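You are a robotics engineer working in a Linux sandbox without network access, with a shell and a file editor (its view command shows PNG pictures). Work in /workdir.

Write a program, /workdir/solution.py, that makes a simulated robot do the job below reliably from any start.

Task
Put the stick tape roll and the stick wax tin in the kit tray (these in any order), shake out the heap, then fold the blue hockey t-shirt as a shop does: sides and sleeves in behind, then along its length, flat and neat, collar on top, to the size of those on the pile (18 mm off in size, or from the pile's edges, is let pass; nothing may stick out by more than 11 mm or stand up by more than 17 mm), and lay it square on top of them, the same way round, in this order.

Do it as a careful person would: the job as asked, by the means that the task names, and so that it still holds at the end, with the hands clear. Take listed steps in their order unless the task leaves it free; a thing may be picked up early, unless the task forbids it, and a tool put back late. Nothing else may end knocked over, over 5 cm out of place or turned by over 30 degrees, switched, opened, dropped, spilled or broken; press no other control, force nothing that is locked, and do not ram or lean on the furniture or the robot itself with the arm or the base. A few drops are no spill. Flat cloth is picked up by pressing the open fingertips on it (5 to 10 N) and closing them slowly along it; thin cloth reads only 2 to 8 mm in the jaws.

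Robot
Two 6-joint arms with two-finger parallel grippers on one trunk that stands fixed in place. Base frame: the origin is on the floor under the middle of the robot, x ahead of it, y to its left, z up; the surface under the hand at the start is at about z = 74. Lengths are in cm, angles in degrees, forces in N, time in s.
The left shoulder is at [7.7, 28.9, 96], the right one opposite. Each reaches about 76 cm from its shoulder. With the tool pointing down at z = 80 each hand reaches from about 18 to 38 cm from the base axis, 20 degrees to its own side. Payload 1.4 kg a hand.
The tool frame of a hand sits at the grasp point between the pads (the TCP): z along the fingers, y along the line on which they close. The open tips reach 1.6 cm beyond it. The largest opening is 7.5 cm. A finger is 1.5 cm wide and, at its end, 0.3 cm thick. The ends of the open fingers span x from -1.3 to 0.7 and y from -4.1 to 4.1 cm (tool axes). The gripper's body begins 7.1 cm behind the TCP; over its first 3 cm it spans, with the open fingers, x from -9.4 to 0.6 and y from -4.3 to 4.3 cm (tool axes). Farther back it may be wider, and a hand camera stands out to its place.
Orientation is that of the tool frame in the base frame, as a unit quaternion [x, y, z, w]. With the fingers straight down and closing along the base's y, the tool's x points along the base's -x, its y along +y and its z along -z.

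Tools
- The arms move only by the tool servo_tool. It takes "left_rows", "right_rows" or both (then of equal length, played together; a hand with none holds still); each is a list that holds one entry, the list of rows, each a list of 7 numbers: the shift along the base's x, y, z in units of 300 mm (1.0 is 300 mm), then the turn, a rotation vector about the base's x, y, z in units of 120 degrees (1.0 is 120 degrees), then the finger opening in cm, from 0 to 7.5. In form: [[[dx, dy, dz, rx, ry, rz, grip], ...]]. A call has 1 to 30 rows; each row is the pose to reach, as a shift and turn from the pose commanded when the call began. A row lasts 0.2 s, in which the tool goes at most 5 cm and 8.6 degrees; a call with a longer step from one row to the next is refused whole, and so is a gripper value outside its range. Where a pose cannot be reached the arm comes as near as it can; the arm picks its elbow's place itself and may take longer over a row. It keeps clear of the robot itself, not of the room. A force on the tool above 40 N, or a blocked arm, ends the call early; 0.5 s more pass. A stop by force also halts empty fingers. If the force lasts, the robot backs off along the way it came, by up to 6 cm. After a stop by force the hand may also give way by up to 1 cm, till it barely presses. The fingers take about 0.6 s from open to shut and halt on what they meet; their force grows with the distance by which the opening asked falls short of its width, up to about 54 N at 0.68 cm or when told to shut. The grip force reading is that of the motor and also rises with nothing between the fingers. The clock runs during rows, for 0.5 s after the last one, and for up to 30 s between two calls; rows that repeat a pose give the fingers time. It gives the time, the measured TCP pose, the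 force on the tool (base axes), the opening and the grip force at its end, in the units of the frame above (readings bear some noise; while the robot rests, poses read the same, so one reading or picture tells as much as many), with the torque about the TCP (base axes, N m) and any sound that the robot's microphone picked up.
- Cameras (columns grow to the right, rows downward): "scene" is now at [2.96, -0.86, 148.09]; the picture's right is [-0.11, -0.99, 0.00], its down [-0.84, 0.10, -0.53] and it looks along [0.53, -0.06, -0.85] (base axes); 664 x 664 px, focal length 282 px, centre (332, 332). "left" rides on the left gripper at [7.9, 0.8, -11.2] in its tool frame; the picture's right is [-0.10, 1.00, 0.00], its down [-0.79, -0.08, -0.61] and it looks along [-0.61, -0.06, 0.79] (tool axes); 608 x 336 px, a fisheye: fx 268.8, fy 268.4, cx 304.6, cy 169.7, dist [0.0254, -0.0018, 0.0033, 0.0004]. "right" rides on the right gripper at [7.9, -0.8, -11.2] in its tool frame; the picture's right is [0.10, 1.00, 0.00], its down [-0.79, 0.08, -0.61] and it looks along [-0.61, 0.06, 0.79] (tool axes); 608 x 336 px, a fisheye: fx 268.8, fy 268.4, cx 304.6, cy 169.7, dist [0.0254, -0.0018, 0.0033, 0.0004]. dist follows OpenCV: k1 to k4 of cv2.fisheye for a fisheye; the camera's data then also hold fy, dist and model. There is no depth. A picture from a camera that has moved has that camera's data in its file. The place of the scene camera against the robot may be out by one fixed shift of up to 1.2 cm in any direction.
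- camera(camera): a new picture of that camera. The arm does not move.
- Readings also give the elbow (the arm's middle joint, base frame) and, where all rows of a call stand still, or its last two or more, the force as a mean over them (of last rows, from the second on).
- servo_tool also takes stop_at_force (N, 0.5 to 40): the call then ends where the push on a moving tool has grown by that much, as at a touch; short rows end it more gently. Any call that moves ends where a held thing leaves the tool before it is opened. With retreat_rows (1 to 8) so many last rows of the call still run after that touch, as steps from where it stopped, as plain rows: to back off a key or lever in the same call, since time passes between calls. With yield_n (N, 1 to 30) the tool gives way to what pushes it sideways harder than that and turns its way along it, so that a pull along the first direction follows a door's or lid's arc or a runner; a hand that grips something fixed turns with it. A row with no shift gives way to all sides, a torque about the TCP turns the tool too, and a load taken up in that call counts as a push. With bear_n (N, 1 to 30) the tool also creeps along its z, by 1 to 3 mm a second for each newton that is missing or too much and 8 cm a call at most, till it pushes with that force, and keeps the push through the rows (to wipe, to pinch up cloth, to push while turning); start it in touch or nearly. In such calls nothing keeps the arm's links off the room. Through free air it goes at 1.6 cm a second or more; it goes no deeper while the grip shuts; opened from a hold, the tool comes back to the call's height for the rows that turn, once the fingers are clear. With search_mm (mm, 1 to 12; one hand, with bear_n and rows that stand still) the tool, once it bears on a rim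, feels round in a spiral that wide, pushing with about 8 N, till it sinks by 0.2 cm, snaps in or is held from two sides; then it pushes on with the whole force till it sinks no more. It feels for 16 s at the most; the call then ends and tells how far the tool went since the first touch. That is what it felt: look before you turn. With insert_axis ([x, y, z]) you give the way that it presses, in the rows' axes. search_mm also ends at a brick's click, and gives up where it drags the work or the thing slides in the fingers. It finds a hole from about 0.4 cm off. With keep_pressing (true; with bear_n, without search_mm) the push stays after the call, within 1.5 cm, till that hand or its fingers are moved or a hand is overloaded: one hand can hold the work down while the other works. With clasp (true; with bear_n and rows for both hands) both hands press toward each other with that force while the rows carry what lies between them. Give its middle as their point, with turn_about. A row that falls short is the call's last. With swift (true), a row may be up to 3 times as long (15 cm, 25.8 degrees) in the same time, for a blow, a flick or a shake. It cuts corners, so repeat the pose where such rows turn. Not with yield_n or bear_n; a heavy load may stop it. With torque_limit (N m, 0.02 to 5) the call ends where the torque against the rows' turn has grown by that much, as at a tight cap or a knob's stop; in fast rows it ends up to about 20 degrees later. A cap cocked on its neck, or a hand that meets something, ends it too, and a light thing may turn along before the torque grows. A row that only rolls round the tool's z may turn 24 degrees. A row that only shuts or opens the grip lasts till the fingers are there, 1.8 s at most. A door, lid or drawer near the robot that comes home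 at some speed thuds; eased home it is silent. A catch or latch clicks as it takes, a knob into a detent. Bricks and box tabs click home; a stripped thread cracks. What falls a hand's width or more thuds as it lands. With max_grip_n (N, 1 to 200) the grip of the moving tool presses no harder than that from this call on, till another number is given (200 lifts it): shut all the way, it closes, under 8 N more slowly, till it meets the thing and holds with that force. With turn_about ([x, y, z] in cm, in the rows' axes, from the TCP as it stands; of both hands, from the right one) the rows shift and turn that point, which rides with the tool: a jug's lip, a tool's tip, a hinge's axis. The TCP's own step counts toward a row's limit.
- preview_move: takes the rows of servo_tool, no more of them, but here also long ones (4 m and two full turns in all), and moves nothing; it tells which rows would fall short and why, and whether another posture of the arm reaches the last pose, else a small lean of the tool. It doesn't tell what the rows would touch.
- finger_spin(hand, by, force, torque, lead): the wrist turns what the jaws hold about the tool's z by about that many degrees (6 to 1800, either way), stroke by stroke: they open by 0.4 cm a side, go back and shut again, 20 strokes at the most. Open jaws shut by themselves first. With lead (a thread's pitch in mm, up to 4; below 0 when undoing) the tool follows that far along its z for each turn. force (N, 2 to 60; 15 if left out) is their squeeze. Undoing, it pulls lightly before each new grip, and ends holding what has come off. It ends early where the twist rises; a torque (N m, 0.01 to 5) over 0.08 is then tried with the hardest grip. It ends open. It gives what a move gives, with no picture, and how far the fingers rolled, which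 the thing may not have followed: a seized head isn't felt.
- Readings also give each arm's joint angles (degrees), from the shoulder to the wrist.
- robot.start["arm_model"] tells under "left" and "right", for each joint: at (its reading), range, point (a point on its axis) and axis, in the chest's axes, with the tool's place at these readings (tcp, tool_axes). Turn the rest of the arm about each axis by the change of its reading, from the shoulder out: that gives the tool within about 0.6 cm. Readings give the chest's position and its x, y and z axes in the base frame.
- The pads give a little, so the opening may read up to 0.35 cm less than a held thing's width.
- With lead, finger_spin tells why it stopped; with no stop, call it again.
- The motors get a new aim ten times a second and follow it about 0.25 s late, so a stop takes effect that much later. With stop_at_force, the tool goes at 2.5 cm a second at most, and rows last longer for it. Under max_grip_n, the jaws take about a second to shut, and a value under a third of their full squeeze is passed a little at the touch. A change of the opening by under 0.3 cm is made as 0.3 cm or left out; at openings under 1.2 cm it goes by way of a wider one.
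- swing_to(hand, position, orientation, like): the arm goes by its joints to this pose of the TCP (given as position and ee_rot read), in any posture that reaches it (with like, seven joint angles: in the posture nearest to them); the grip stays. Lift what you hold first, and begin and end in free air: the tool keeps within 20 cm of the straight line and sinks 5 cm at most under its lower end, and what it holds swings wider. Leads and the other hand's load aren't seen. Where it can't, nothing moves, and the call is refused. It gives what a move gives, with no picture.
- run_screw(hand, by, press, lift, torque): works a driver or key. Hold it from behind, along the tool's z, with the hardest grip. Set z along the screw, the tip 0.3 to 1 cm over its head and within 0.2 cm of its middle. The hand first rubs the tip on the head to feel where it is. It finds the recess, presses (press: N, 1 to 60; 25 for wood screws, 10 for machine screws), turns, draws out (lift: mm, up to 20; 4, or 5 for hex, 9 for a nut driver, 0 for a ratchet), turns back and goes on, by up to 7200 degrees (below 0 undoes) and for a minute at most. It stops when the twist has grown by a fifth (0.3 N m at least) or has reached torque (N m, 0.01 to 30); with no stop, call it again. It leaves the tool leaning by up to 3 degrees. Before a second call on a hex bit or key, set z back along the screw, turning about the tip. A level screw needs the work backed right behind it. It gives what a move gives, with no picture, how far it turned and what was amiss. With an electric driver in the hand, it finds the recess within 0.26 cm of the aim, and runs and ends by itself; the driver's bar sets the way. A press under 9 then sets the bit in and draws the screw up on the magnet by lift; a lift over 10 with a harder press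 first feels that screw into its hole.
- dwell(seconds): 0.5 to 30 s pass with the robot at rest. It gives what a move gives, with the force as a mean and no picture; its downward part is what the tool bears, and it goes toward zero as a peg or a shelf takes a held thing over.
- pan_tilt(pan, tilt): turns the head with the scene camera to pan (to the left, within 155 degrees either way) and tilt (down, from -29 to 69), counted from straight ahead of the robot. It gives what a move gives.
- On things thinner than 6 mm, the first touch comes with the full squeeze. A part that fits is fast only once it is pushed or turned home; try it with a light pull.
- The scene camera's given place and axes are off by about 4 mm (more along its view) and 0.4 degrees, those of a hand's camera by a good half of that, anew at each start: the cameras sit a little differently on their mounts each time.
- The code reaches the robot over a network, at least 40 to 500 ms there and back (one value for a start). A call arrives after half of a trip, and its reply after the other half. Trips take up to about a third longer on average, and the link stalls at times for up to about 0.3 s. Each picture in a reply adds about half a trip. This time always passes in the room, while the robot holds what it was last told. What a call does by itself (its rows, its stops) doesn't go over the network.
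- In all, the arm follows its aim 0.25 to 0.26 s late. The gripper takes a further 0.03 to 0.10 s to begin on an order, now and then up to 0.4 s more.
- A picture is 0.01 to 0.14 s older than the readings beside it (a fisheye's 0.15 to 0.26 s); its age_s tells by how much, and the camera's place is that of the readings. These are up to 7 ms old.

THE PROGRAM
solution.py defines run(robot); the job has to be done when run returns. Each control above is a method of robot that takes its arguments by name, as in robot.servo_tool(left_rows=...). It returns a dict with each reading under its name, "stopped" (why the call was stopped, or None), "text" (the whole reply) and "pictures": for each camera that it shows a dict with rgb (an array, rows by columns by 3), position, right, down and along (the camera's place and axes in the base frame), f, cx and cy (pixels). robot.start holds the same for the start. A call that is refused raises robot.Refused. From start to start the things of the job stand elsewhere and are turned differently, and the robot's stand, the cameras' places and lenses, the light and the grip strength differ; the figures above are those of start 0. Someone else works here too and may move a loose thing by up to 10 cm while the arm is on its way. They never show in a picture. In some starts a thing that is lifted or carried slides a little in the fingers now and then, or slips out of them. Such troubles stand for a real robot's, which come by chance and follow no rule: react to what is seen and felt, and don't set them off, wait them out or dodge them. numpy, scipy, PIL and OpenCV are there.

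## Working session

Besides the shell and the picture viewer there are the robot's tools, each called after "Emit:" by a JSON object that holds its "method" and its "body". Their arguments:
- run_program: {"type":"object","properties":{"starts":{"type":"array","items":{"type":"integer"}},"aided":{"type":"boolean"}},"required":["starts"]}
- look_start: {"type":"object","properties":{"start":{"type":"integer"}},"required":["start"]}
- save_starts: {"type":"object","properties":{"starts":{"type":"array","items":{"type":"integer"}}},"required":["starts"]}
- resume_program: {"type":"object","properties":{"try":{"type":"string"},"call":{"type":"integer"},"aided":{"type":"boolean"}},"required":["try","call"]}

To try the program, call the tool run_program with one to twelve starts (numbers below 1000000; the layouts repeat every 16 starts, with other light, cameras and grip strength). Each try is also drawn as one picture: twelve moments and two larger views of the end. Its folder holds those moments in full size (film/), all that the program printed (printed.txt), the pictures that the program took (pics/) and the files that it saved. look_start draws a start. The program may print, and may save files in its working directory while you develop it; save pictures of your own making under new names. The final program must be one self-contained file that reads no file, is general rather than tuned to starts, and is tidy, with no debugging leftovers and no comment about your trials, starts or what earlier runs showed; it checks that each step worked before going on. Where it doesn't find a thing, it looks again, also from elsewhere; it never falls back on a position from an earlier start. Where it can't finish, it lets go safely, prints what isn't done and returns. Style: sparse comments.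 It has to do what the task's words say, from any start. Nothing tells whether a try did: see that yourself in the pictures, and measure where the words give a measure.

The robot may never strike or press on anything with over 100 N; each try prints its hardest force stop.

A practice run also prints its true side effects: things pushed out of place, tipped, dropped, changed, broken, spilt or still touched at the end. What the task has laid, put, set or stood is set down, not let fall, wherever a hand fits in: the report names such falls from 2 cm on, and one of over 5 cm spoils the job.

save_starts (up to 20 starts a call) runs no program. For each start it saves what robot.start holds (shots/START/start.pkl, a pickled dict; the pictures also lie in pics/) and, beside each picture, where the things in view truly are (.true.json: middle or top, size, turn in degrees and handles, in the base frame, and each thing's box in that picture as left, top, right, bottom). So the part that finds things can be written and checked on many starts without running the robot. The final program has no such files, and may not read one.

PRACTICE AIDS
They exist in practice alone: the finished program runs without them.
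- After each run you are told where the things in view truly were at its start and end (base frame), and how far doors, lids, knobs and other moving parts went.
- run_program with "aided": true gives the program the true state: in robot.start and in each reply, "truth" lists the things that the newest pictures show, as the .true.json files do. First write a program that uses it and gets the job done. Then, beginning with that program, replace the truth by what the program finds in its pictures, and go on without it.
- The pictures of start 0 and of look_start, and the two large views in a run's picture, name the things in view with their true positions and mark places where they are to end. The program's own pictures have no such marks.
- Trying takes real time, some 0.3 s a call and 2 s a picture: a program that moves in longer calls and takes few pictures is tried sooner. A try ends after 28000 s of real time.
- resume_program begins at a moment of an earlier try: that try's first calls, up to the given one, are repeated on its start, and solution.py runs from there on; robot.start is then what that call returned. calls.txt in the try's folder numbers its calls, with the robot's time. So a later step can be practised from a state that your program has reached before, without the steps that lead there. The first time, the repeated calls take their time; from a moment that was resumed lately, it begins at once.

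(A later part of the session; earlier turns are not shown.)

```bash
cd /workdir; cat dev/vis.py
```

```text
# ---------------------------------------------------------------- seeing

RES = 0.25
BOX = (8.0, 100.0, -110.0, 60.0)
GRID = np.stack(np.broadcast_arrays(np.arange(BOX[1], BOX[0], -RES)[:, None], np.arange(BOX[3], BOX[2], -RES)[None, :]), -1)
RING = dirv(np.arange(0, 360, 15))
FINGER = ((1.7, (-1.4, 0.6), (-0.25, 0.5)), (-4.5, (-5.5, 0.7), (-0.3, 2.2)), (-7.1, (-7.0, 0.7), (-0.3, 2.2)))


def to_cell(p):
    p = np.asarray(p, float)
    return np.stack([(BOX[3] - p[..., 1]) / RES, (BOX[1] - p[..., 0]) / RES], -1)


def to_base(c):
    c = np.asarray(c, float)
    return np.stack([BOX[1] - c[..., 1] * RES, BOX[3] - c[..., 0] * RES], -1)


def sample(img, uv, border=0):
    uv = np.asarray(uv, np.float32)
    flat = uv.reshape(-1, uv.shape[-2], 2)
    out = cv2.remap(img.astype(np.float32), flat[..., 0].copy(), flat[..., 1].copy(), cv2.INTER_LINEAR, borderValue=border)
    return out.reshape(uv.shape[:-1] + img.shape[2:])


def disc(r):
    return cv2.getStructuringElement(cv2.MORPH_ELLIPSE, (2 * r + 1, 2 * r + 1))


def grown(mask, r):
    return (cv2.dilate if r > 0 else cv2.erode)(mask.astype(np.uint8), disc(abs(r))) > 0


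def closed(mask, r):
    return grown(grown(mask, r), -r)


def opened(mask, r):
    return grown(grown(mask, -r), r)


def blobs(mask):
    n, labels, stats, _ = cv2.connectedComponentsWithStats(mask.astype(np.uint8))
    return [labels == i for i in sorted(range(1, n), key=lambda i: -stats[i, 4])[:12]]


def contours(mask):
    return cv2.findContours(mask.astype(np.uint8), cv2.RETR_EXTERNAL, cv2.CHAIN_APPROX_NONE)[0]


def filled(mask):
    return cv2.drawContours(np.zeros(mask.shape, np.uint8), contours(mask), -1, 1, -1) > 0


def area(mask):
    return float(mask.sum()) * RES ** 2


def outside_by(mask):
    """Distance of each cell from the mask's outline in cm, below 0 within it."""
    far = [cv2.distanceTransform(m.astype(np.uint8), cv2.DIST_L2, 5) for m in (~mask, mask)]
    return (far[0] - far[1] + mask - 0.5) * RES


class View:
    """A picture, its colours taken relative to the table's and sorted into the things of the job."""

    def __init__(self, pic, arms=None, fingers=None, white=None):
        self.pic = pic
        img = cv2.GaussianBlur(pic['rgb'].astype(np.float32), (0, 0), 0.7)
        hidden = self.behind_fingers(*fingers) if fingers else self.behind_arms(arms or {})
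        top = sample(img * ~hidden[..., None], self.pixel(xyz(GRID[60:280:4, ::4], TABLE))).reshape(-1, 3)
        pale = top[(top.min(1) > 0.62 * top.max(1)) & (top.max(1) > 70)]
        if len(pale) > 60:
            white = np.median(pale[pale.sum(1) >= np.percentile(pale.sum(1), 40)], axis=0)
        self.white = np.full(3, 180.0) if white is None else white
        self.colour = img / self.white.astype(np.float32)
        r, g, b = np.moveaxis(self.colour, -1, 0)
        hi, lo = self.colour.max(-1), self.colour.min(-1)
        self.masks = {
            'blue': (b > 1.5 * r + 0.02) & (b > 1.27 * g),
            'teal': (g > 1.08 * r + 0.06) & (b < 1.2 * g) & (b > 0.7 * g) & ~hidden,
            'yellow': (b < 0.55 * g) & (g > 0.62 * r) & (r > 0.45),
            'red': (r > 1.7 * g + 0.03) & (r > 1.7 * b),
            'dark': (hi < 0.45) & (b < 1.35 * r + 0.02) & (r < 1.7 * g + 0.03) & ~hidden,
            'pale': (lo > 0.55) & (lo > 0.78 * hi) & ~hidden,
            'seen': ~hidden}

    def pixel(self, P):
        pic = self.pic
        x, y, z = ((np.asarray(P, float) - pic['position']) @ pic[axis] for axis in ('right', 'down', 'along'))
        scale = 1 / np.maximum(z, 1.0)
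        if pic.get('model') == 'fisheye':
            r = np.maximum(np.hypot(x, y), 1e-9)
            t = np.arctan2(r, z)
            scale = t * (1 + sum(k * t ** (2 * i + 2) for i, k in enumerate(pic['dist']))) / r
        return np.stack([pic['cx'] + pic['f'] * x * scale, pic['cy'] + pic.get('fy', pic['f']) * y * scale], -1) - 0.5

    def covered(self, corners):
        out = np.zeros(self.pic['rgb'].shape[:2], np.uint8)
        return cv2.fillConvexPoly(out, cv2.convexHull(np.round(self.pixel(corners)).astype(np.int32)), 1) > 0

    def behind_arms(self, arms):
        out = np.zeros(self.pic['rgb'].shape[:2], bool)
        for hand, pose in arms.items():
            balls = []
            for centre, r in zip(skeleton(hand, *pose), GIRTH + 1.0):
                across = unit(np.cross(centre - self.pic['position'], self.pic['down']))
                balls.append(centre + r * RING @ [across, unit(np.cross(centre - self.pic['position'], across))])
            for i, j in ((0, 1), (1, 4), (4, 5), (5, 6), (6, 8), (6, 9)):
                out |= self.covered(np.concatenate([balls[i], balls[j]]))
        return out

    def behind_fingers(self, p, R, opening):
        body = [(x, y, z) for x, z in ((-9.4, -6.8), (0.8, -6.8), (0.8, -12.0)) for y in np.linspace(-5, 5, 7)]
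        out = self.covered(p + np.array(body) @ R.T)
        for s in (-1, 1):
            finger = [(x, s * (opening / 2 + t), z) for z, xs, ts in FINGER for x in xs for t in ts]
            out |= self.covered(p + np.array(finger) @ R.T)
        v, u = np.indices(out.shape)
        return out | (np.hypot(u - self.pic['cx'], v - self.pic['cy']) > 1.08 * self.pic['f'])

    def plan(self, name, z=TABLE):
        """A mask seen from above, for things at the height z."""
        return sample(self.masks[name], self.pixel(xyz(GRID, z))) > 0.5

    def cloth(self, height=0.6):
        parts = blobs(opened(self.plan('blue', TABLE + height), 1))
        if not parts or area(parts[0]) < 30:
            raise Trouble('the blue t-shirt is not in view')
        return filled(parts[0])

    def fit_solid(self, inside, shape, start, spread, outside=None):
        """Moves a convex solid, shape(parameters) -> corners, till its silhouette covers the inside pixels best."""
        gain = inside.astype(np.float32) - (self.masks['pale'] & ~inside if outside is None else outside)

        def silhouette(q):
            return cv2.convexHull(self.pixel(shape(q)).astype(np.float32))[:, 0]

        def score(q):
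            hull = silhouette(q)
            lo = np.clip(np.floor(hull.min(0)).astype(int) - 1, 0, gain.shape[::-1])
            hi = np.clip(np.ceil(hull.max(0)).astype(int) + 2, 0, gain.shape[::-1])
            if min(hi - lo) < 2:
                return -1e9
            m = np.zeros((hi - lo)[::-1] * 3, np.uint8)
            cv2.fillConvexPoly(m, np.round(((hull - lo) * 3 + 1) * 16).astype(np.int32), 255, shift=4)
            m = cv2.resize(m, None, fx=1 / 3, fy=1 / 3, interpolation=cv2.INTER_AREA)
            return float((m * gain[lo[1]:hi[1], lo[0]:hi[0]]).sum()) / 255

        q, best = climb(score, start, spread)
        return q, best / max(cv2.contourArea(silhouette(q)), 1.0)


ROUND = {'tape roll': ('dark', 5.7), 'wax tin': ('teal', 5.0)}
ROUND_TOP = TABLE + 2.5
TRAY = (18.0, 13.0)
PILE = (23.4, 20.4)
PILE_TOP = 4.1


def box_corners(F, size, heights):
    return np.array([F(a * size[0] / 2, b * size[1] / 2, h) for a in (-1, 1) for b in (-1, 1) for h in heights])


def distance_to_box(F, size, p):
    return norm(np.maximum(np.abs(F.local(p)) - np.array(size) / 2, 0))


def find_round(view, name, edge, near=None):
    colour, size = ROUND[name]
    heights = (ROUND_TOP - 0.8 if colour == 'teal' else TABLE, ROUND_TOP)
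    mask = view.plan(colour, ROUND_TOP - 0.6) & (GRID[..., 0] > edge + 0.5)
    if near is not None:
        mask &= norm(GRID - near) < 18

    def solid(q, extra=0.0):
        return np.concatenate([xyz(q + RING * (size / 2 + extra), z) for z in heights])

    found = []
    for m in blobs(opened(filled(closed(mask, 4)), 2)):
        if 0.3 < area(m) / (math.pi * size ** 2 / 4) < 4:
            inside = filled(closed(view.masks[colour] & view.covered(solid(GRID[m].mean(0), 3.0)), 3))
            q, cover = view.fit_solid(inside, solid, GRID[m].mean(0), (0.5, 0.5))
            around = inside[view.covered(solid(q, 2.0)) & ~view.covered(solid(q, 0.8))]
            found.append((cover - around.sum() / max(len(around), 1), tuple(q)))
    return np.array(max(found)[1]) if found and max(found)[0] > 0.45 else None


def find_tray(view, edge, near=None):
    mask = view.plan('yellow', TABLE + 2) & (GRID[..., 0] > edge)
    mask &= GRID[..., 1] < 45 if near is None else norm(GRID - near.o) < 24
    parts = [m for m in blobs(mask) if area(m) > 4]
    if sum(map(area, parts)) < 50:
        return None
    c = np.concatenate([GRID[m] for m in parts if norm(GRID[m].mean(0) - GRID[parts[0]].mean(0)) < 16]).mean(0)
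    starts = [(*c, a) for a in range(0, 180, 30)] if near is None else [(*near.o, near.yaw), (*c, near.yaw)]
    fits = [view.fit_solid(view.masks['yellow'], lambda q: box_corners(Frame(q, q[2]), TRAY, (0, 3.5)), s, (1.5, 1.5, 8))
            for s in starts]
    q = max(fits, key=lambda f: f[1])[0]
    return Frame(q, q[2])


def find_pile(view):
    """The middle of the top t-shirt, heading toward its collar: the print is widest at that end."""
    parts = blobs(opened(view.plan('red', TABLE + PILE_TOP), 2))
    if not parts or area(filled(parts[0])) < 300:
        return None
    top = filled(parts[0])
    corners = cv2.boxPoints(cv2.minAreaRect(GRID[top].astype(np.float32)))
    axes = [Frame(GRID[top].mean(0), heading(corners[1] - corners[0]) + k) for k in (0, 90, 180, 270)]
    motif = GRID[grown(top, -6) & ~view.plan('red', TABLE + PILE_TOP)]
    if len(motif) < 50:
        return None

    def widening(F):
        a, b = F.local(motif).T
        return np.corrcoef(a, np.abs(b - b.mean()))[0, 1] + a.mean() / 5

    F = max(axes, key=widening)
    inside = filled(view.masks['red'] & view.covered(box_corners(F, (30, 30), (0, PILE_TOP))))
    q, _ = view.fit_solid(inside, lambda q: box_corners(Frame(q, q[2]), PILE, (PILE_TOP - 1.5, PILE_TOP - 0.4)),
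                          (*F.o, F.yaw), (0.6, 0.6, 3))
    return Frame(q, wrap(q[2]))


def find_edge(view):
    """x of the table's front edge."""
    top = (view.plan('pale') | view.plan('blue'))[:, np.abs(GRID[0, :, 1] + 7) < 20].mean(1)
    return float(GRID[np.argmax((top < 0.3) & (GRID[:, 0, 0] < 40)), 0, 0]) + 1.0


HALF_SHIRT = np.array([(0, 18.25), (29.3, 18.2), (28, 21.8), (38.6, 27.4), (45.2, 14.8), (49.7, 5.7)])
SHIRT = np.concatenate([HALF_SHIRT, [(48.4, 0)], HALF_SHIRT[::-1] * [1, -1]])
MIDDLE = 24.8


def drawn(polygon):
    cells = np.round(to_cell(polygon) * 16).astype(np.int32)
    return cv2.fillPoly(np.zeros(GRID.shape[:2], np.uint8), [cells], 1, shift=4) > 0


def fit_shirt(mask, folded=0, near=None):
    """The frame at the middle of the hem, heading toward the collar, and the outlines' mean distance.

    folded names the side that is turned in: 1 for the left, -1 for the right."""
    field, centre = outside_by(mask), GRID[mask].mean(0)
    rim = through([*SHIRT, SHIRT[0]], 1.0) - [MIDDLE, 0]
    rim = rim[folded * rim[:, 1] < 7]

    def score(q):
        return -np.abs(sample(field, to_cell(Frame(q, q[2])(*rim.T)), 9)).mean()

    yaws = range(-180, 180, 10) if near is None else near + np.arange(-20, 21, 5)
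    q, best = climb(score, max(((*(centre + 4 * folded * dirv(a + 90)), a) for a in yaws), key=score), (1, 1, 4))
    return Frame(Frame(q, q[2])(-MIDDLE, 0), q[2]), -best


def print_area(view, mask, height=0.6):
    return area(grown(mask, -3) & ~view.plan('blue', TABLE + height) & view.plan('seen', TABLE + height))


def oblong(points, yaw):
    """The frame at the middle of the near end, the length, and the two sides' offsets at nine stations."""
    for _ in range(3):
        F = Frame(points.mean(0), yaw)
        a, b = F.local(points).T
        lo, hi = np.percentile(a, [1, 99])
        stations = lo + (hi - lo) * np.linspace(0.1, 0.9, 9)
        sides = np.array([np.percentile(b[np.argsort(np.abs(a - t))[:300]], [0, 100]) for t in stations])
        slope, mid = np.polyfit(stations, sides.mean(1), 1)
        yaw += math.degrees(math.atan(slope))
    lanes = mid + np.linspace(-0.4, 0.4, 9) * np.median(np.diff(sides))
    lo, hi = np.median([np.percentile(a[np.argsort(np.abs(b - t))[:400]], [0, 100]) for t in lanes], 0)
    return Frame(F(lo, mid), yaw), hi - lo, sides - mid


def side_in_view(view, F, s, stations, height=0.8):
    """(a, distance from the middle line) of the cloth's outline on the side s, where the arms don't hide it."""
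    out = np.arange(4, 24, 0.1)
    uv = view.pixel(F(stations[:, None] + 0 * out, s * out + 0 * stations[:, None], height))
    blue, seen = (sample(view.masks[name], uv) > 0.5 for name in ('blue', 'seen'))
    ends = [np.argmax(np.convolve(~row, np.ones(8), 'valid') == 8) for row in blue]
    return np.array([(a, out[i]) for a, i, row in zip(stations, ends, seen) if i > 8 and row[i - 3:i + 5].all()]).reshape(-1, 2)


def fit_packet(view, guess, size, ground):
    """The middle of the folded t-shirt, which lies over the heights ground(points)."""
    rim = through(np.array([(1, 1), (1, -1), (-1, -1), (-1, 1), (1, 1)]) * np.array(size) / 2, 3.0)

    def solid(q):
        points = Frame(q, q[2])(*rim.T)
        return np.concatenate([xyz(points, TABLE + ground(points) + h) for h in (0.7, 1.6)])

    inside = filled(view.masks['blue'])
    q, cover = max((view.fit_solid(inside, solid, (*guess.o, guess.yaw + d), (1.5, 1.5, 5), ~inside & view.masks['seen'])
                    for d in (-12, 0, 12)), key=lambda f: f[1])
    return Frame(q, q[2]), cover


def shift_of_outline(view, mask, at, guess, height):
    """How far the hand's camera sees the cloth's outline near at from where the mask has it, and the misfit."""
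    blue = view.plan('blue', TABLE + height)
    rim = GRID[blue & ~grown(blue, -1) & grown(view.plan('seen', TABLE + height), -2) & grown(opened(~blue, 3), 2)]
    rim = rim[norm(rim - at - guess) < 13]
    if len(rim) < 20:
        return guess, 9.0
    field, weight = outside_by(mask), np.exp(-norm(rim - at - guess) ** 2 / 60)

    def misfit(q):
        moved = Frame(at, q[2])(*((rim - at - q[:2]) * (1 + q[3])).T)
        return float(np.minimum(np.abs(sample(field, to_cell(moved), 9) + RES / 2), 1.5) @ weight / weight.sum())

    def score(q):
        return -misfit(q) - 0.01 * norm(q[:2] - guess) ** 2 - 0.003 * q[2] ** 2 - 10 * q[3] ** 2

    q, _ = max((climb(score, (*(guess + d), 0, 0), (0.5, 0.5, 2, 0.03), 4) for d in (0, *RING[::4] * 1.6)), key=lambda f: f[1])
    return q[:2], misfit(q)
```

```bash
cd /workdir; cat dev/things.py dev/moves.py
```

```text
# ---------------------------------------------------------------- tape roll and wax tin

GRASP_Z = TABLE + 2.3
HEAD = (-18, 55)


def look_for(A, find):
    """find(view) in the usual view, then with the arms farther off, then with the head turned."""
    A.park()
    found = find(A.scene())
    if found is None:
        A.park(angle=85)
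        for pan, tilt in (HEAD, (15, 50), (-45, 50), (0, 69), (-15, 35)):
            A.robot.pan_tilt(pan=pan, tilt=tilt)
            found = find(A.scene())
            if found is not None:
                break
        A.robot.pan_tilt(pan=HEAD[0], tilt=HEAD[1])
    return found


def choose_slot(tray, hand, taken):
    """A place in the tray, in its own axes, that leaves room for the other thing."""
    slots = np.array([(a, b) for a in np.arange(-4, 4.1, 0.5) for b in np.arange(-1.6, 1.7, 0.8)])
    far = stretch_to(hand, tray(*slots.T))
    cost = 0.4 * np.maximum(far - 61, 0) ** 2 + np.abs(slots[:, 1]) + 1.5 * np.maximum(np.abs(slots[:, 0]) - 3.5, 0)
    others = slots if taken is None else tray.local(taken)[None]
    total = cost[:, None] + (cost if taken is None else 0) + 2.0 * np.maximum(7.2 - norm(slots[:, None] - others), 0) ** 2
    i, j = np.unravel_index(total.argmin(), total.shape)
    return slots[j if taken is None and far[j] > far[i] else i]


def holding_point(p, R, z):
    return xyz(p - 0.6 * R[:2, 2] + 0.3 * R[:2, 0], z)


def plan_carry(hand, p, target, obstacles):
    """Cost and tool axes for taking a round thing at p and for setting it down, still level, at target."""
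    room, options = outside_by(obstacles), []
    for pitch in range(0, 46, 5):
        puts = [(tip, tool(radial(hand, target), pitch + tip)) for tip in (0, 5, 10, 15) if pitch + tip <= 50]
        puts = [(tip, R) for tip, R in puts if min(margin(hand, holding_point(target, R, GRASP_Z + h), R) for h in (0.5, 5)) >= 3]
        for off in range(-75, 76, 15) if puts else ():
            take = tool(radial(hand, p) + off, pitch)
            at = holding_point(p, take, GRASP_Z)
            if min(margin(hand, at + h * UP, take) for h in (0, 6)) >= 3:
                *fingers, camera = sample(room, to_cell([p + 4.2 * take[:2, 1], p - 4.2 * take[:2, 1], (at + take @ CAMERA)[:2]]), 9)
                cost = (0.1 * pitch + 0.6 * puts[0][0] + 0.03 * abs(off) + 4 * sum(max(2.0 - f, 0) for f in fingers)
                        + 0.15 * max(pitch - 25, 0) * max(4.0 - max(camera, 0), 0))
                options.append((cost, take, puts[0][1]))
    return min(options, key=lambda o: o[0], default=None)


def take_round(A, hand, name, p, take):
    A.travel({hand: (holding_point(p + A.offset[hand], take, GRASP_Z + 5.5), take, 7.5)}, clear=TABLE + 14)
    for look in range(4):
        A.last = A.robot.dwell(seconds=0.5)
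        seen = find_round(A.close_up(hand), name, A.edge - 1, p)
        if seen is None or norm(seen - p) > 3.2:
            raise Trouble(f'the {name} is not where it was')
        miss = holding_point(seen, take, GRASP_Z + 3.0) - A.pos(hand)
        log('  seen', seen - p, 'miss', miss)  # DEV
        if look and abs(miss @ take[:, 1]) < 0.4 and norm(miss) < 1.0:
            break
        A.move(hand, A.cmd[hand][0] + miss, n=3)
    A.offset[hand] = seen - p
    A.move(hand, A.cmd[hand][0] + miss - 3.0 * UP, n=4, stop_at_force=14)
    if A.pos(hand)[2] > GRASP_Z + 1.2:
        raise Trouble(f'a finger came down on the {name}')
    A.move(hand, grip=0, max_grip_n=36)
    state(A, hand, 'gripped')  # DEV
    if abs(A.width(hand) - ROUND[name][1]) > 0.8:
        raise Trouble(f'the {name} is not in the fingers')


def put_round(A, hand, name, slot, take, put):
    size, level = ROUND[name][1], A.pos(hand)[2]
    for _ in range(3):
        over = holding_point(A.tray(*slot) + A.offset[hand], put, level + 5.5)
        A.travel({hand: (over, leaned(hand, over, put), 0)}, clear=level + 5.5)
        seen = find_tray(A.scene(), A.edge, A.tray)
        log('  tray', A.tray.o, A.tray.yaw, seen and (seen.o, seen.yaw))  # DEV
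        if seen is not None and norm(seen(*slot) - A.tray(*slot)) < 1.5:
            break
        A.tray = look_for(A, lambda view: find_tray(view, A.edge)) or A.tray
        slot = slot if norm(A.tray(*slot) - over[:2]) < norm(A.tray(*-slot) - over[:2]) else -slot
        put = rot(UP, radial(hand, A.tray(*slot)) - yaw_of(put)) @ put
    rest = level + 0.5 + 2.5 * abs(take[2, 2] - put[2, 2])
    for share in (1, 0.4):
        if abs(A.width(hand) - size) > 1.0:
            raise Trouble(f'the {name} slipped out')
        low = holding_point(A.tray(*slot * share) + A.offset[hand], put, rest) + A.cmd[hand][0] - A.pos(hand)
        put = leaned(hand, low + 4.5 * UP, put, 1.0)
        A.move(hand, low + 4.5 * UP, put, n=2)
        A.move(hand, low, n=5, stop_at_force=10)
        state(A, hand, 'put')  # DEV
        if A.pos(hand)[2] < rest + 1.2:
            break
        A.move(hand, xyz(A.cmd[hand][0], rest + 4.5), n=2)
    else:
        raise Trouble(f'the {name} does not go down in the tray')
    A.move(hand, grip=min(size + 1.0, 7.5), max_grip_n=200)
    over = A.cmd[hand][0] + 8 * UP - 2 * xyz(put[:, 2], 0)
    A.move(hand, over, leaned(hand, over, put), n=4)


def stow(A, name, p, taken):
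    view = A.scene()
    obstacles = (view.plan('blue') | view.plan('yellow', TABLE + 2) | view.plan('teal', ROUND_TOP)
                 | view.plan('dark', ROUND_TOP - 1) & (GRID[..., 0] > A.edge))
    obstacles &= norm(GRID - p) > ROUND[name][1] / 2 + 1.2
    options = []
    for hand in SIDE:
        slot = choose_slot(A.tray, hand, taken)
        plan = plan_carry(hand, p, A.tray(*slot), obstacles)
        options += [(*plan, hand, slot)] if plan else []
    if not options:
        raise Trouble(f'no arm reaches both the {name} and the tray')
    _, take, put, hand, slot = min(options, key=lambda o: o[0])
    log(name, hand, p, slot, 'take', take[:, 2], 'put', put[:, 2])  # DEV
    try:
        take_round(A, hand, name, p, take)
        put_round(A, hand, name, slot, take, put)
    except Trouble:
        if A.grip[hand] == 0:
            if A.width(hand) > 2:
                A.travel({hand: (holding_point(p + A.offset[hand], take, GRASP_Z + 1.5), take, 0)}, clear=GRASP_Z + 5.5)
                A.move(hand, xyz(A.cmd[hand][0], GRASP_Z), n=3, stop_at_force=10)
            A.move(hand, grip=7.5, max_grip_n=200)
        raise


def stow_both(A):
    """Returns the names of the things that are not seen in the tray."""
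    for attempt in range(9):
        A.tray = look_for(A, lambda view: find_tray(view, A.edge))
        places = {name: look_for(A, lambda view: find_round(view, name, A.edge)) for name in ROUND}
        places = {name: p for name, p in places.items() if p is not None and A.tray}
        inside = {name: p for name, p in places.items() if distance_to_box(A.tray, np.subtract(TRAY, ROUND[name][1]), p) < 0.5}
        left = [name for name in places if name not in inside]
        log('things', A.tray and A.tray.o, places)  # DEV
        if len(inside) == len(ROUND) or attempt == 8 or (attempt > 1 and not left):
            return [name for name in ROUND if name not in inside]
        try:
            if left:
                name = left[attempt % len(left)]
                stow(A, name, places[name], next(iter(inside.values()), None))
        except Trouble as trouble:
            print('Trying again:', trouble)
            log('TROUBLE', trouble)  # DEV


# ---------------------------------------------------------------- handling cloth

HOVER = 2.8
OPENING = 2.6
PITCHES = (0, 6, -6, 12, -12, 18, -18, 24, 29, 33, 37, 40, 43)


def can_stand(A, hand, p, R, spare=0.0):
    """Whether the fingertips can come down at p, and spare cm farther out."""
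    at = xyz(p + A.offset[hand], TABLE) - TIP * R[:, 2]
    camera = at + R @ CAMERA
    if A.tray and camera[2] < TABLE + 7 and distance_to_box(A.tray, TRAY, camera) < 3.5:
        return False
    return all(margin(hand, at + d, R) >= 2.5 for d in (xyz(spare * dirv(radial(hand, at)), 0), HOVER * UP))


def stances(A, hand, points, yaw, slack=40):
    """(cost, tool axes) with both fingertips level, closing across the line of yaw or nearly; best first."""
    points, found = np.reshape(points, (-1, 2)), []
    for off in range(-slack, slack + 1, 10):
        for facing in (yaw + off, yaw + off + 180):
            turned = abs(wrap(facing - radial(hand, points.mean(0))))
            options = ((pitch, spare) for spare in (2.0, 0.7) for pitch in PITCHES if turned < 112)
            for pitch, spare in options:
                R = tool(facing, pitch)
                if all(can_stand(A, hand, p, R, spare) for p in points):
                    found.append((abs(off) * min(1, 45 / slack) ** 2 + 0.8 * abs(pitch) + 0.1 * turned - 15 * spare, R))
                    break
    return sorted(found, key=lambda f: f[0])


def choose_stances(A, spots, slack=40):
    """spots: hand -> (point or points, yaw). Returns hand -> (first point, tool axes), with the arms clear of each other."""
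    options = {h: stances(A, h, p, yaw, slack) for h, (p, yaw) in spots.items()}
    points = {h: np.reshape(p, (-1, 2)) for h, (p, _) in spots.items()}
    if not all(options.values()):
        raise Trouble('the cloth is out of reach')
    if len(spots) == 1:
        return {h: (points[h][0], options[h][0][1]) for h in spots}

    def cost(pair):
        gap = min(gap_between(*((xyz(points[h][i], TABLE) - TIP * R[:, 2], R) for h, (_, R) in zip(SIDE, pair))) for i in (0, -1))
        return pair[0][0] + pair[1][0] + 40 * max(2.5 - gap, 0)

    best = min(((a, b) for a in options['left'][:8] for b in options['right'][:8]), key=cost)
    return {h: (points[h][0], R) for h, (_, R) in zip(SIDE, best)}


def pitch_of(R):
    return math.degrees(math.asin(R[:2, 2] @ dirv(yaw_of(R))))


def sight(A, hand, p, R, mask, height):
    """Learns how far from the scene camera's places the hand finds the cloth. A low view tells little about distance."""
    shift, misfit = shift_of_outline(A.close_up(hand), mask, p, A.offset[hand], height + A.floor[hand])
    log('  outline', hand, 'at', p, 'was', A.offset[hand], 'now', shift, 'misfit', misfit, 'pitch', pitch_of(R), 'yaw', yaw_of(R))  # DEV
    if misfit > 0.9 or norm(shift) > 5:
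        raise Trouble('the t-shirt is not where it was')
    facing = dirv(yaw_of(R))
    A.offset[hand] = shift + facing * (facing @ (A.offset[hand] - shift)) * np.clip((pitch_of(R) - 10) / 45, 0, 0.65)


def press(A, rows, force):
    return A.play(rows, bear_n=force, **OPT.get('axis', {}))


def touch(A, spec, opening, mask=None, thick=0.3, force=6):
    """Sets the open fingertips on the cloth; with a mask, the hands' cameras correct the places first."""
    A.travel({h: (xyz(p + A.offset[h], TABLE + thick + HOVER) - TIP * R[:, 2], R, opening) for h, (p, R) in spec.items()},
             clear=TABLE + 10)
    rows, aims = {}, {}
    for h, (p, R) in spec.items():
        if mask is not None:
            sight(A, h, p, R, mask, thick)
        steeper = (tool(yaw_of(R), pitch) for pitch in np.arange(pitch_of(R), 47, 2))
        R = next((R2 for R2 in steeper if can_stand(A, h, p, R2, 1.2)), R)
        aims[h] = xyz(p + A.offset[h] - OPT.get('creep', 1.0) * R[:2, 2], TABLE + A.floor[h] + 0.6)
        low = A.tip(h) + aims[h] - A.felt_tip(h) - TIP * R[:, 2]
        rows[h] = [(low + lift * UP, R, opening) for lift in (1.2 + thick, 0.6, 0)]
    before = {h: A.last[h + '_ft_force'][2] for h in spec}
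    A.play(rows)
    for _ in range(3):
        press(A, {h: [A.now(h)] * 5 for h in spec}, force)
        if all(A.last[h + '_ft_force'][2] - before[h] > 0.4 * force for h in spec):
            break
    for h in spec:
        A.floor[h] = float(np.clip(A.felt_tip(h)[2] - TABLE - 0.2, -0.3, 1.2))
        state(A, h, 'touch'); log('    off aim', (A.felt_tip(h) - aims[h]))  # DEV


def pinch(A, spec, opening, mask=None, thick=0.3, force=6):
    touch(A, spec, opening, mask, thick, force)
    openings = [*np.arange(opening - 0.6, 1.25, -0.6), 0, 0]
    press(A, {h: [(A.cmd[h][0] + 0.05 * (-1) ** i * UP, A.cmd[h][1], g) for i, g in enumerate(openings)] for h in spec}, force)
    if any(A.grip[h] != 0 or A.width(h) > 1.2 for h in spec):
        A.play({h: [(*A.cmd[h], 0)] * 4 for h in spec})
    for h in spec: state(A, h, 'closed')  # DEV
    check_hold(A, spec)


def check_hold(A, hands):
    if any(A.width(h) < 0.03 for h in hands):
        raise Trouble('the cloth is not in the fingers')


def carry(A, paths, step=3.5):
    if not A.glide(paths, step):
        raise Trouble('the move with the cloth was cut short')
    check_hold(A, paths)


def nudge(A, shifts, step=1.5):
    carry(A, {h: ([A.tip(h) + shift], A.cmd[h][1]) for h, shift in shifts.items()}, step)


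def let_go(A, onward, opening=2.5):
    """Opens, strokes on along the given shifts to uncurl the cloth's end, and lifts."""
    rows = {}
    for h, shift in onward.items():
        tip, R = A.tip(h), A.cmd[h][1]
        way = [tip + xyz(shift, 0) * k + UP * z for k, z in ((0.5, 0.1), (1, 0.4), (1.2, 3), (1.2, 7))]
        rows[h] = [(*A.cmd[h], opening)] + [(*tip_pose(h, p, R, 1.0), opening) for p in way]
    A.play(kept_apart(rows) if len(rows) == 2 else rows)


def slide(A, F, G, places, opening=3.0, across=None):
    """Presses on the cloth at places (hand -> point of F) and takes them to the same points of G."""
    spots = {h: ([F(*at), G(*at)], F.yaw if across is None else across) for h, at in places.items()}
    touch(A, choose_stances(A, spots, 90 if across is None else 40), opening, force=5)
    n = max(len(through(points, 1.5)) for points, _ in spots.values())
    press(A, {h: [(A.cmd[h][0] + xyz(p - points[0], 0), A.cmd[h][1], opening) for p in through(points, n=n)]
              for h, (points, _) in spots.items()}, 5)
    for h in places: state(A, h, 'slid'); log('    wanted', G(*places[h]) + A.offset[h])  # DEV
    A.play({h: [(*tip_pose(h, A.tip(h) + z * UP, A.cmd[h][1], 1.0), opening) for z in (2, 6)] for h in places})
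    A.park()
```

```bash
cd /workdir; cat dev/fold.py dev/dbg.py dev/e8.py
```

```text
# ---------------------------------------------------------------- folding

HALF = {'left': 9.6, 'right': 10.4}
HELD = {'left': (1.3, 16.1), 'right': (33.7, 22.2)}
SHOULDER = 47.4


def beyond(value, limit):
    return np.maximum(value - limit, 0)


def tray_cost(A, points, room):
    return 0 if A.tray is None else 6 * beyond(room, distance_to_box(A.tray, TRAY, points).min())


def side_cost(A, G, s):
    """How awkward it is to fold the side s of the t-shirt lying at G; the left hand has the hem, the right the cuff."""
    total = 6 * beyond(A.edge + 0.5, G(0, np.array([-10, 17]) * s)[:, 0].min())
    for h, (a, b) in HELD.items():
        points = G(a, s * np.array([b + 1, 2 * HALF[h] - b]))
        total += 3 * beyond(stretch_to(h, points), (58.5, 62)[h == 'right']).sum()
        total += 3 * beyond(21 + 0.5 * np.clip(stretch_to(h, points) - 44, 0, 16), points[:, 0]).sum()
    return total


def make_room(A, F, pile):
    """Pulls the open t-shirt to where the left side can be folded."""
    def cost(G):
        rim = G(*through([*SHIRT, SHIRT[0]], 3.0).T)
        return (side_cost(A, G, 1) + 0.3 * norm(G.o - F.o) + tray_cost(A, rim, 0.5)
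                + 4 * beyond(1.5, distance_to_box(pile, PILE, rim).min()))

    G = min((Frame(F.o + [x, y], F.yaw) for x in range(-12, 13) for y in range(-16, 17)), key=cost)
    log('room', G.o - F.o, cost(F), cost(G))  # DEV
    if cost(F) - cost(G) < 5:
        return False
    pull = unit(F.local(G.o))
    at = max((at for at in [25.3, 0] + np.arange(8, 22)[:, None] * pull
              if abs(at[1]) < 16 and 3 < at[0] < 43 and stretch_to('right', G(*at)) < 61), key=lambda at: at @ pull, default=(25.3, 0))
    slide(A, F, G, {'right': at}, 7.5)
    return True


def line_through(points, expected):
    """Offsets at the hem's and the cuff's stations, drawn toward the expected ones where few points are seen."""
    t = points[:, :1] / 38
    rows = np.r_[np.c_[1 - t, t], [[0.3, 0], [0, 0.3], [0.6, -0.6]]]
    misses = np.r_[points[:, 1] - rows[:-3] @ expected, 0, 0, 0]
    return expected + least_squares(lambda q: rows @ q - misses, [0, 0], loss='soft_l1', f_scale=0.4).x


def fold_side(A, F, mask, s, other):
    """Turns in the side s by its hem corner and its cuff. other: the opposite outline's offsets at hem and chest."""
    cuff = Frame(F(32.6, s * 24.23), F.yaw + s * 28)
    spots = {'left': (F(1.0, s * 17.25), F.yaw + s * (5 if s > 0 else 45)), 'right': (cuff(0, -s * 1.0), cuff.yaw)}
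    pinch(A, choose_stances(A, spots), OPENING, mask)
    aim = np.array(list(HALF.values()))
    if other[0] < 15:
        aim += np.clip(aim - other, -1.2, 1.2)
    inward, paths = xyz(-s * F.v, 0), {}
    for (h, (a, b)), half, crest, along in zip(HELD.items(), aim, (5.0, 8.5), (0.6, OPT.get('up', 1.0))):
        across = inward * (2 * b + 0.6 - 2 * half - 1.3 - 2.0) + xyz(F.u * along, 0)
        way = [A.felt_tip(h) + across * t + UP * z for t, z in ((0.1, 0.5 * crest), (0.28, 0.9 * crest), (0.5, crest), (0.78, 0.72 * crest), (1, 2.6))]
        paths[h] = (way, tool(F.yaw if h == 'left' else F.yaw - s * 28))
    carry(A, paths, 3.0)
    view, stations = A.scene(), np.arange(2.0, 45, 2)
    opposite = side_in_view(view, F, -s, stations[stations < 27] if other[0] > 15 else stations, 0.5)
    drift = np.median(np.interp(opposite[:, 0], (0, 38), other) - opposite[:, 1]) if len(opposite) > 2 else 0.6
    fold = side_in_view(view, F, s, stations)
    wide = line_through(fold - [0, drift], aim + 1.0) - aim
    facts(A, 'held'); log('SIDE', s, 'aim', aim, 'drift', drift, len(opposite), 'wide', wide, '\n', fold.T)  # DEV
    for h in SIDE: A.close_up(h)  # DEV
    nudge(A, {h: inward * np.clip(2 * w, -1.5, 6) + UP * (TABLE + A.floor[h] + 2.0 - A.felt_tip(h)[2]) for h, w in zip(HELD, wide)})
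    log('   then', (side_in_view(A.scene(), F, s, stations) - [0, drift]).T)  # DEV
    let_go(A, {h: OPT.get('brush', 2.5) * inward[:2] for h in SIDE})
    for h in SIDE: A.close_up(h)  # DEV
    A.park()


def shoulder_pull(A, G):
    """How far the strip at G has to come toward the robot for both hands to reach its shoulders."""
    pulls = np.arange(0.0, 30)
    far = np.max([stretch_to(h, G(SHOULDER - 1 - pulls, s * 9.5)) for h, s in SIDE.items()], 0)
    cost = 3 * beyond(far, 58) + 20 * beyond(far, 62) + 1.5 * beyond(A.edge - 12, G(-pulls, 0)[:, 0]) ** 1.5 + 0.2 * pulls
    return pulls[cost.argmin()], cost.min()


def place_for_right_side(A, F):
    def cost(G):
        pull, awkward = shoulder_pull(A, G)
        edge = G(np.arange(-pull, 50, 2), 10.4)
        return side_cost(A, G, -1) + awkward + tray_cost(A, edge, 3.5) + 0.1 * norm(G.o - F.o) + 0.15 * abs(G.yaw)

    return min((Frame((x, y), yaw) for x in np.arange(22, 36) for y in np.arange(-20, 2) for yaw in range(-14, 9, 2)), key=cost)


def look_at_shirt(A, folded=0, near=None):
    A.park()
    view = A.scene()
    mask = view.cloth(0.4)
    F, misfit = fit_shirt(mask, folded, near)
    facts(A, 'shirt'); log('FIT', folded, F.o, F.yaw, misfit)  # DEV
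    return view, mask, F


def fold_sides(A, pile):
    view, mask, F = look_at_shirt(A)
    if make_room(A, F, pile):
        view, mask, F = look_at_shirt(A)
    fold_side(A, F, mask, 1, np.full(2, 18.25))
    view, mask, F = look_at_shirt(A, 1, F.yaw)
    log('   left', side_in_view(view, F, 1, np.arange(2.0, 47, 2)).T)  # DEV
    G = place_for_right_side(A, F)
    log('place', G.o, G.yaw, shoulder_pull(A, G))  # DEV
    slide(A, F, G, {'left': (7, 6.5), 'right': (30, 6.5)})
    view, mask, F = look_at_shirt(A, 1, G.yaw)
    left = side_in_view(view, F, 1, np.arange(2.0, 47, 2))
    log('   left', left.T)  # DEV
    fold_side(A, F, mask, -1, line_through(left, np.array(list(HALF.values()))))
    return F


def hem_in_sight(A, hand, F):
    """Where the hand's camera sees the hem and the side edge beside the fingertips, in F."""
    view, s = A.close_up(hand), SIDE[hand]
    tip, z = F.local(A.felt_tip(hand)), TABLE + 0.8 + A.floor[hand]
    a, b = np.moveaxis(F.local(GRID), -1, 0)
    blue, seen = opened(view.plan('blue', z), 1), grown(view.plan('seen', z), -2)
    lane = blue & (np.abs(b - tip[1] + 1.5 * s) < 1.5) & (a > tip[0] - 12)
    if lane.sum() < 30:
        return None
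    hem = np.sort(a[lane])[:24].mean() - 0.12
    band = blue & (np.abs(a - hem - 1.5) < 1) & (np.abs(b - tip[1]) < 7)
    side = s * np.sort(s * b[band])[-12:].mean()
    probes = to_cell([F(hem - 0.5, tip[1] - 1.5 * s), F(hem + 1.5, side + 0.5 * s)])
    return np.array([hem, side]) if sample(seen, probes).min() > 0.5 else None


def fold_length(A, F):
    F, length, sides = oblong(GRID[A.scene().cloth()], F.yaw)
    pull = shoulder_pull(A, F)[0]
    facts(A, 'strip'); log('STRIP', F.o, F.yaw, length, 'pull', pull, '\n', sides.T, np.diff(sides).T)  # DEV
    G = Frame(F(-pull, 0), F.yaw)
    slide(A, F, G, {'right': (max(A.edge + 2, 24) - G.o[0], 0)}, 7.5, F.yaw)
    mask = A.scene().cloth(0.9)
    points = GRID[mask]
    F, seen, sides = oblong(points[points[:, 0] > A.edge + 4], G.yaw)
    facts(A, 'slid'); log('STRIP', F.o, F.yaw, seen, '\n', sides.T)  # DEV
    spots = {}
    for h, s in SIDE.items():
        out = dirv(F.yaw + s * 58)
        spots[h] = (points[np.argsort(points @ out)[-6:]].mean(0) - OPT.get('inset', 1.1) * out, F.yaw - s * 32)
    pinch(A, choose_stances(A, spots, 20), OPT.get('corner', 3.0), mask, 0.9)
    held = {h: F.local(A.felt_tip(h)) for h in SIDE}
    span = (held['left'][1] - held['right'][1]) / 2 - 0.2
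    mid = (held['left'] + held['right']) / 2
    facing = {h: F.yaw - s * OPT.get('face', 85) for h, s in SIDE.items()}
    ahead = (max(A.edge + 4, 28) + 30.5 - F(*mid)[0]) / F.u[0]
    carry(A, {h: ([F(held[h][0], held[h][1], 5), F(mid[0] + ahead, mid[1] + s * span, 15), F(mid[0] + ahead, mid[1] + s * span, 24)],
                  tool(facing[h])) for h, s in SIDE.items()}, 2.5)
    points = GRID[A.scene().cloth()]
    H, _, sides = oblong(points[points[:, 0] < points[:, 0].min() + 16], F.yaw)
    facts(A, 'ahead'); log('HEM', H.o, H.yaw, 'span', span, '\n', sides.T)  # DEV
    H = Frame(H.o + (A.offset['left'] + A.offset['right']) / 2, (H.yaw + F.yaw) / 2)
    turns = np.radians(np.arange(88, 166, 13))
    way = np.c_[23.6 + 19.8 * np.cos(turns), 1.5 + 19.3 * np.sin(turns)]
    carry(A, {h: ([H(a, s * span, z) for a, z in way], tool(facing[h])) for h, s in SIDE.items()})
    sights = {h: hem_in_sight(A, h, H) for h in SIDE}
    facts(A, 'over', True); log('sights', sights, {h: H.local(A.felt_tip(h)) for h in SIDE})  # DEV
    found = {h: v - H.local(A.felt_tip(h)) for h, v in sights.items() if v is not None}
    sideways = np.mean([v[1] for v in found.values()]) if len(found) == 2 else 0.0
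    to_hem = {h: found[h][0] if h in found else -H.local(A.felt_tip(h))[0] for h in SIDE}
    nudge(A, {h: xyz(H.u * (to_hem[h] + 2.2) + H.v * sideways, TABLE + A.floor[h] + 2.6 - A.felt_tip(h)[2]) for h in SIDE})
    facts(A, 'down', True); log('sights', {h: hem_in_sight(A, h, H) for h in SIDE}, {h: H.local(A.felt_tip(h)) for h in SIDE})  # DEV
    let_go(A, {h: -OPT.get('brush', 2.5) * H.u for h in SIDE})
    for h in SIDE: A.close_up(h)  # DEV
    A.park()
    return H.yaw + 180


# ---------------------------------------------------------------- onto the pile

def towing_path(A, start, goal, trail):
    """The hand's places and headings that take the point trailing it from start to goal, each (point, heading)."""
    t = np.linspace(0, 1, 41)
    distance = norm(goal[0] - start[0])

    def roll(q):
        headings = np.interp(t, np.linspace(0, 1, 9), [start[1], *q[1:], goal[1]])
        steps = dirv((headings[1:] + headings[:-1]) / 2) * q[0] / 40
        points = start[0] + np.r_[[[0, 0]], np.cumsum(steps, 0)]
        return points + trail * dirv(headings), headings, points

    def residuals(q):
        hand, headings, points = roll(q)
        late = 1 + 2 * np.clip(1.5 - (1 - t[1:]) * distance / 16, 0, 1)
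        return np.r_[6 * (points[-1] - goal[0]), 2 * beyond(stretch_to('right', hand), 70), 0.15 * (q[0] - distance),
                     0.06 * late * np.diff(headings), beyond(min(A.edge + 8, start[0][0]), points[:, 0])]

    bearing = goal[1] + wrap(heading(goal[0] - start[0]) - goal[1])
    guess = np.interp(np.arange(1, 8), (0, 3, 5, 8), (start[1], bearing, bearing, goal[1]))
    return roll(least_squares(residuals, [distance, *guess], bounds=([0] + [-720] * 7, 720)).x)


def tow(A, pile, yaw):
    A.park('right', angle=85)
    view = A.scene()
    pile, mask = find_pile(view) or pile, view.cloth(1.2)
    F, length, sides = oblong(GRID[mask], yaw)
    size = (length, float(np.median(np.diff(sides))))
    facts(A, 'packet'); log('PACKET', F.o, F.yaw, size, 'print', print_area(view, mask, 2.0), 'pile', pile.o, pile.yaw, '\n', sides.T)  # DEV
    held = np.array([1.5 - length / 2, np.median(sides[:3, 0]) + 1.5])
    reach, slant = norm(held), heading(held)
    trail = reach + 77 / reach
    corner = F(length / 2 + held[0], held[1])
    pinch(A, choose_stances(A, {'right': (corner, F.yaw + slant)}, 20), OPT.get('tow', 5.0), mask, 1.2)
    F = Frame(F(length / 2, 0), F.yaw)
    twist = wrap(yaw_of(A.cmd['right'][1]) - F.yaw - slant)

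    def trailing(P):
        return P.o - (trail - reach) * dirv(P.yaw + slant), P.yaw + slant

    def ground(points):
        drape = PILE_TOP * np.clip(1.15 - distance_to_box(pile, PILE, points) / 8, 0, 1)
        return np.maximum(drape, A.felt_tip('right')[2] - TABLE - 1.2 - 0.4 * norm(points - F(*held)))

    for stop in OPT.get('stops', (32, 15, 7, 0)):
        hand, headings, points = towing_path(A, trailing(F), trailing(pile), trail)
        left = np.linspace(1, 0, len(points)) * norm(np.diff(points, axis=0)).sum()
        n = max(int((left >= stop).sum()), 2)
        hand += A.tip('right')[:2] - hand[0]
        lift = np.clip(np.maximum((14 - distance_to_box(pile, PILE, hand)) / 9, (stretch_to('right', hand) - 56) / 10), 0, 1)
        z = TABLE + A.floor['right'] + 1.8 + lift * np.interp(left, (3, 14), (PILE_TOP, OPT.get('lift', 5.5)))
        way = through(np.c_[hand, z, headings / 20][:n], 3.0)
        rows = [(*tip_pose('right', p[:3], tool(20 * p[3] + twist), 3), 0) for p in way]
        A.play({'right': rows})
        check_hold(A, ['right'])
        guess = Frame(points[n - 1] + (trail - reach) * dirv(headings[n - 1]), headings[n - 1] - slant)
        F = guess
        F, cover = fit_packet(A.scene(), guess, size, ground)
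        facts(A, 'tow'); state(A, 'right', 'tow'); log('TOW', stop, 'guess', pile.local(guess.o), guess.yaw - pile.yaw, 'seen', pile.local(F.o), F.yaw - pile.yaw, 'cover', cover)  # DEV
    for _ in range(2):
        along, across = Frame(F.o, F.yaw + slant).local(pile.o)
        share = (trail - reach) / trail
        swing = (across * share + math.radians(pile.yaw - F.yaw) * trail * 0.35) / (share ** 2 + 0.35)
        shift = Frame((0, 0), F.yaw + slant)(max(along, -0.7), swing)
        if norm(shift) < 0.5:
            break
        nudge(A, {'right': xyz(shift, 0)})
        F, cover = fit_packet(A.scene(), F, size, ground)
        log('TRIM', shift, 'seen', pile.local(F.o), F.yaw - pile.yaw, 'cover', cover)  # DEV
    A.close_up('right')  # DEV
    let_go(A, {'right': (0, 0)}, 3.5)
    A.park(angle=85)
    F, cover = fit_packet(A.scene(), F, size, ground=lambda points: np.full(len(points), PILE_TOP))
    facts(A, 'end'); log('END', pile.local(F.o), F.yaw - pile.yaw, cover)  # DEV
    A.travel({'right': (*tip_pose('right', pile(-2, 0, 22), tool(radial('right', pile.o), -15)), 7.5)}); A.close_up('right'); A.park(angle=85)  # DEV


import os, time, traceback
LOG = open('log.txt', 'a') if __name__ != 'lib' else None
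T0 = time.time()
START = int(os.getcwd().split('start')[-1].split('_')[0]) if 'start' in os.getcwd() else 0


def log(*a):
    with np.printoptions(precision=1, suppress=True, linewidth=200):
        print(*[round(x, 2) if isinstance(x, float) else x for x in a], file=LOG, flush=True)


def state(A, hand, tag=''):
    r = A.last
    log(f"{tag:8s} t={r['clock']:.1f} real={time.time() - T0:.0f}", hand, 'tip', A.felt_tip(hand), 'cmd', A.tip(hand), 'F', r[hand + '_ft_force'], 'w', r[hand + '_width'], 'gf', r[hand + '_grasp_force'], r['stopped'] or '')


def facts(A, tag='', shoot=False):
    if shoot:
        A.picture('scene')
    sh = [t for t in getattr(A, 'truth', None) or [] if 'blue' in t['name']]
    if sh:
        pts = np.array(sh[0]['own_corners'] + [sh[0]['neck']])
        log('  PTS', tag, f"t={A.last['clock']:.0f}", ' '.join('%s(%.1f,%.1f,%.1f)' % (n, *p) for n, p in zip('hR hL sL sR nk'.split(), pts)), 'top', sh[0]['top_z'])


V = dict(axis=dict(insert_axis=[0, 0, -1]), creep=0.0)
OPT = {2: dict(face=85, brush=2.5, lift=5.5, **V),
       11: dict(face=60, brush=2.5, lift=5.5),
       1: dict(face=85, brush=1.5, lift=7, **V),
       12: dict(face=85, brush=2.5, lift=5.5, corner=3.6, inset=1.4)}.get(START % 16, V)


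def run(robot):
    A = Arms(robot)
    try:
        A.park(angle=85)
        robot.pan_tilt(pan=HEAD[0], tilt=HEAD[1])
        view = A.scene()
        A.edge, pile = find_edge(view), find_pile(view)
        log('edge', A.edge, OPT)
        log('left out', stow_both(A))
        if OPT.get('axis'):
            try:
                robot.servo_tool(right_rows=[[[0, 0, 0, 0, 0, 0, 7.5]]], bear_n=1, **OPT['axis'])
            except robot.Refused as e:
                log('REFUSED', e); OPT.pop('axis'); OPT.pop('creep')
            A.last = robot.dwell(seconds=0.5); A.cmd['right'] = A.pose('right')
        tow(A, pile, fold_length(A, fold_sides(A, pile)))
    except Exception:
        log(traceback.format_exc())
        facts(A, 'fail', True)
```

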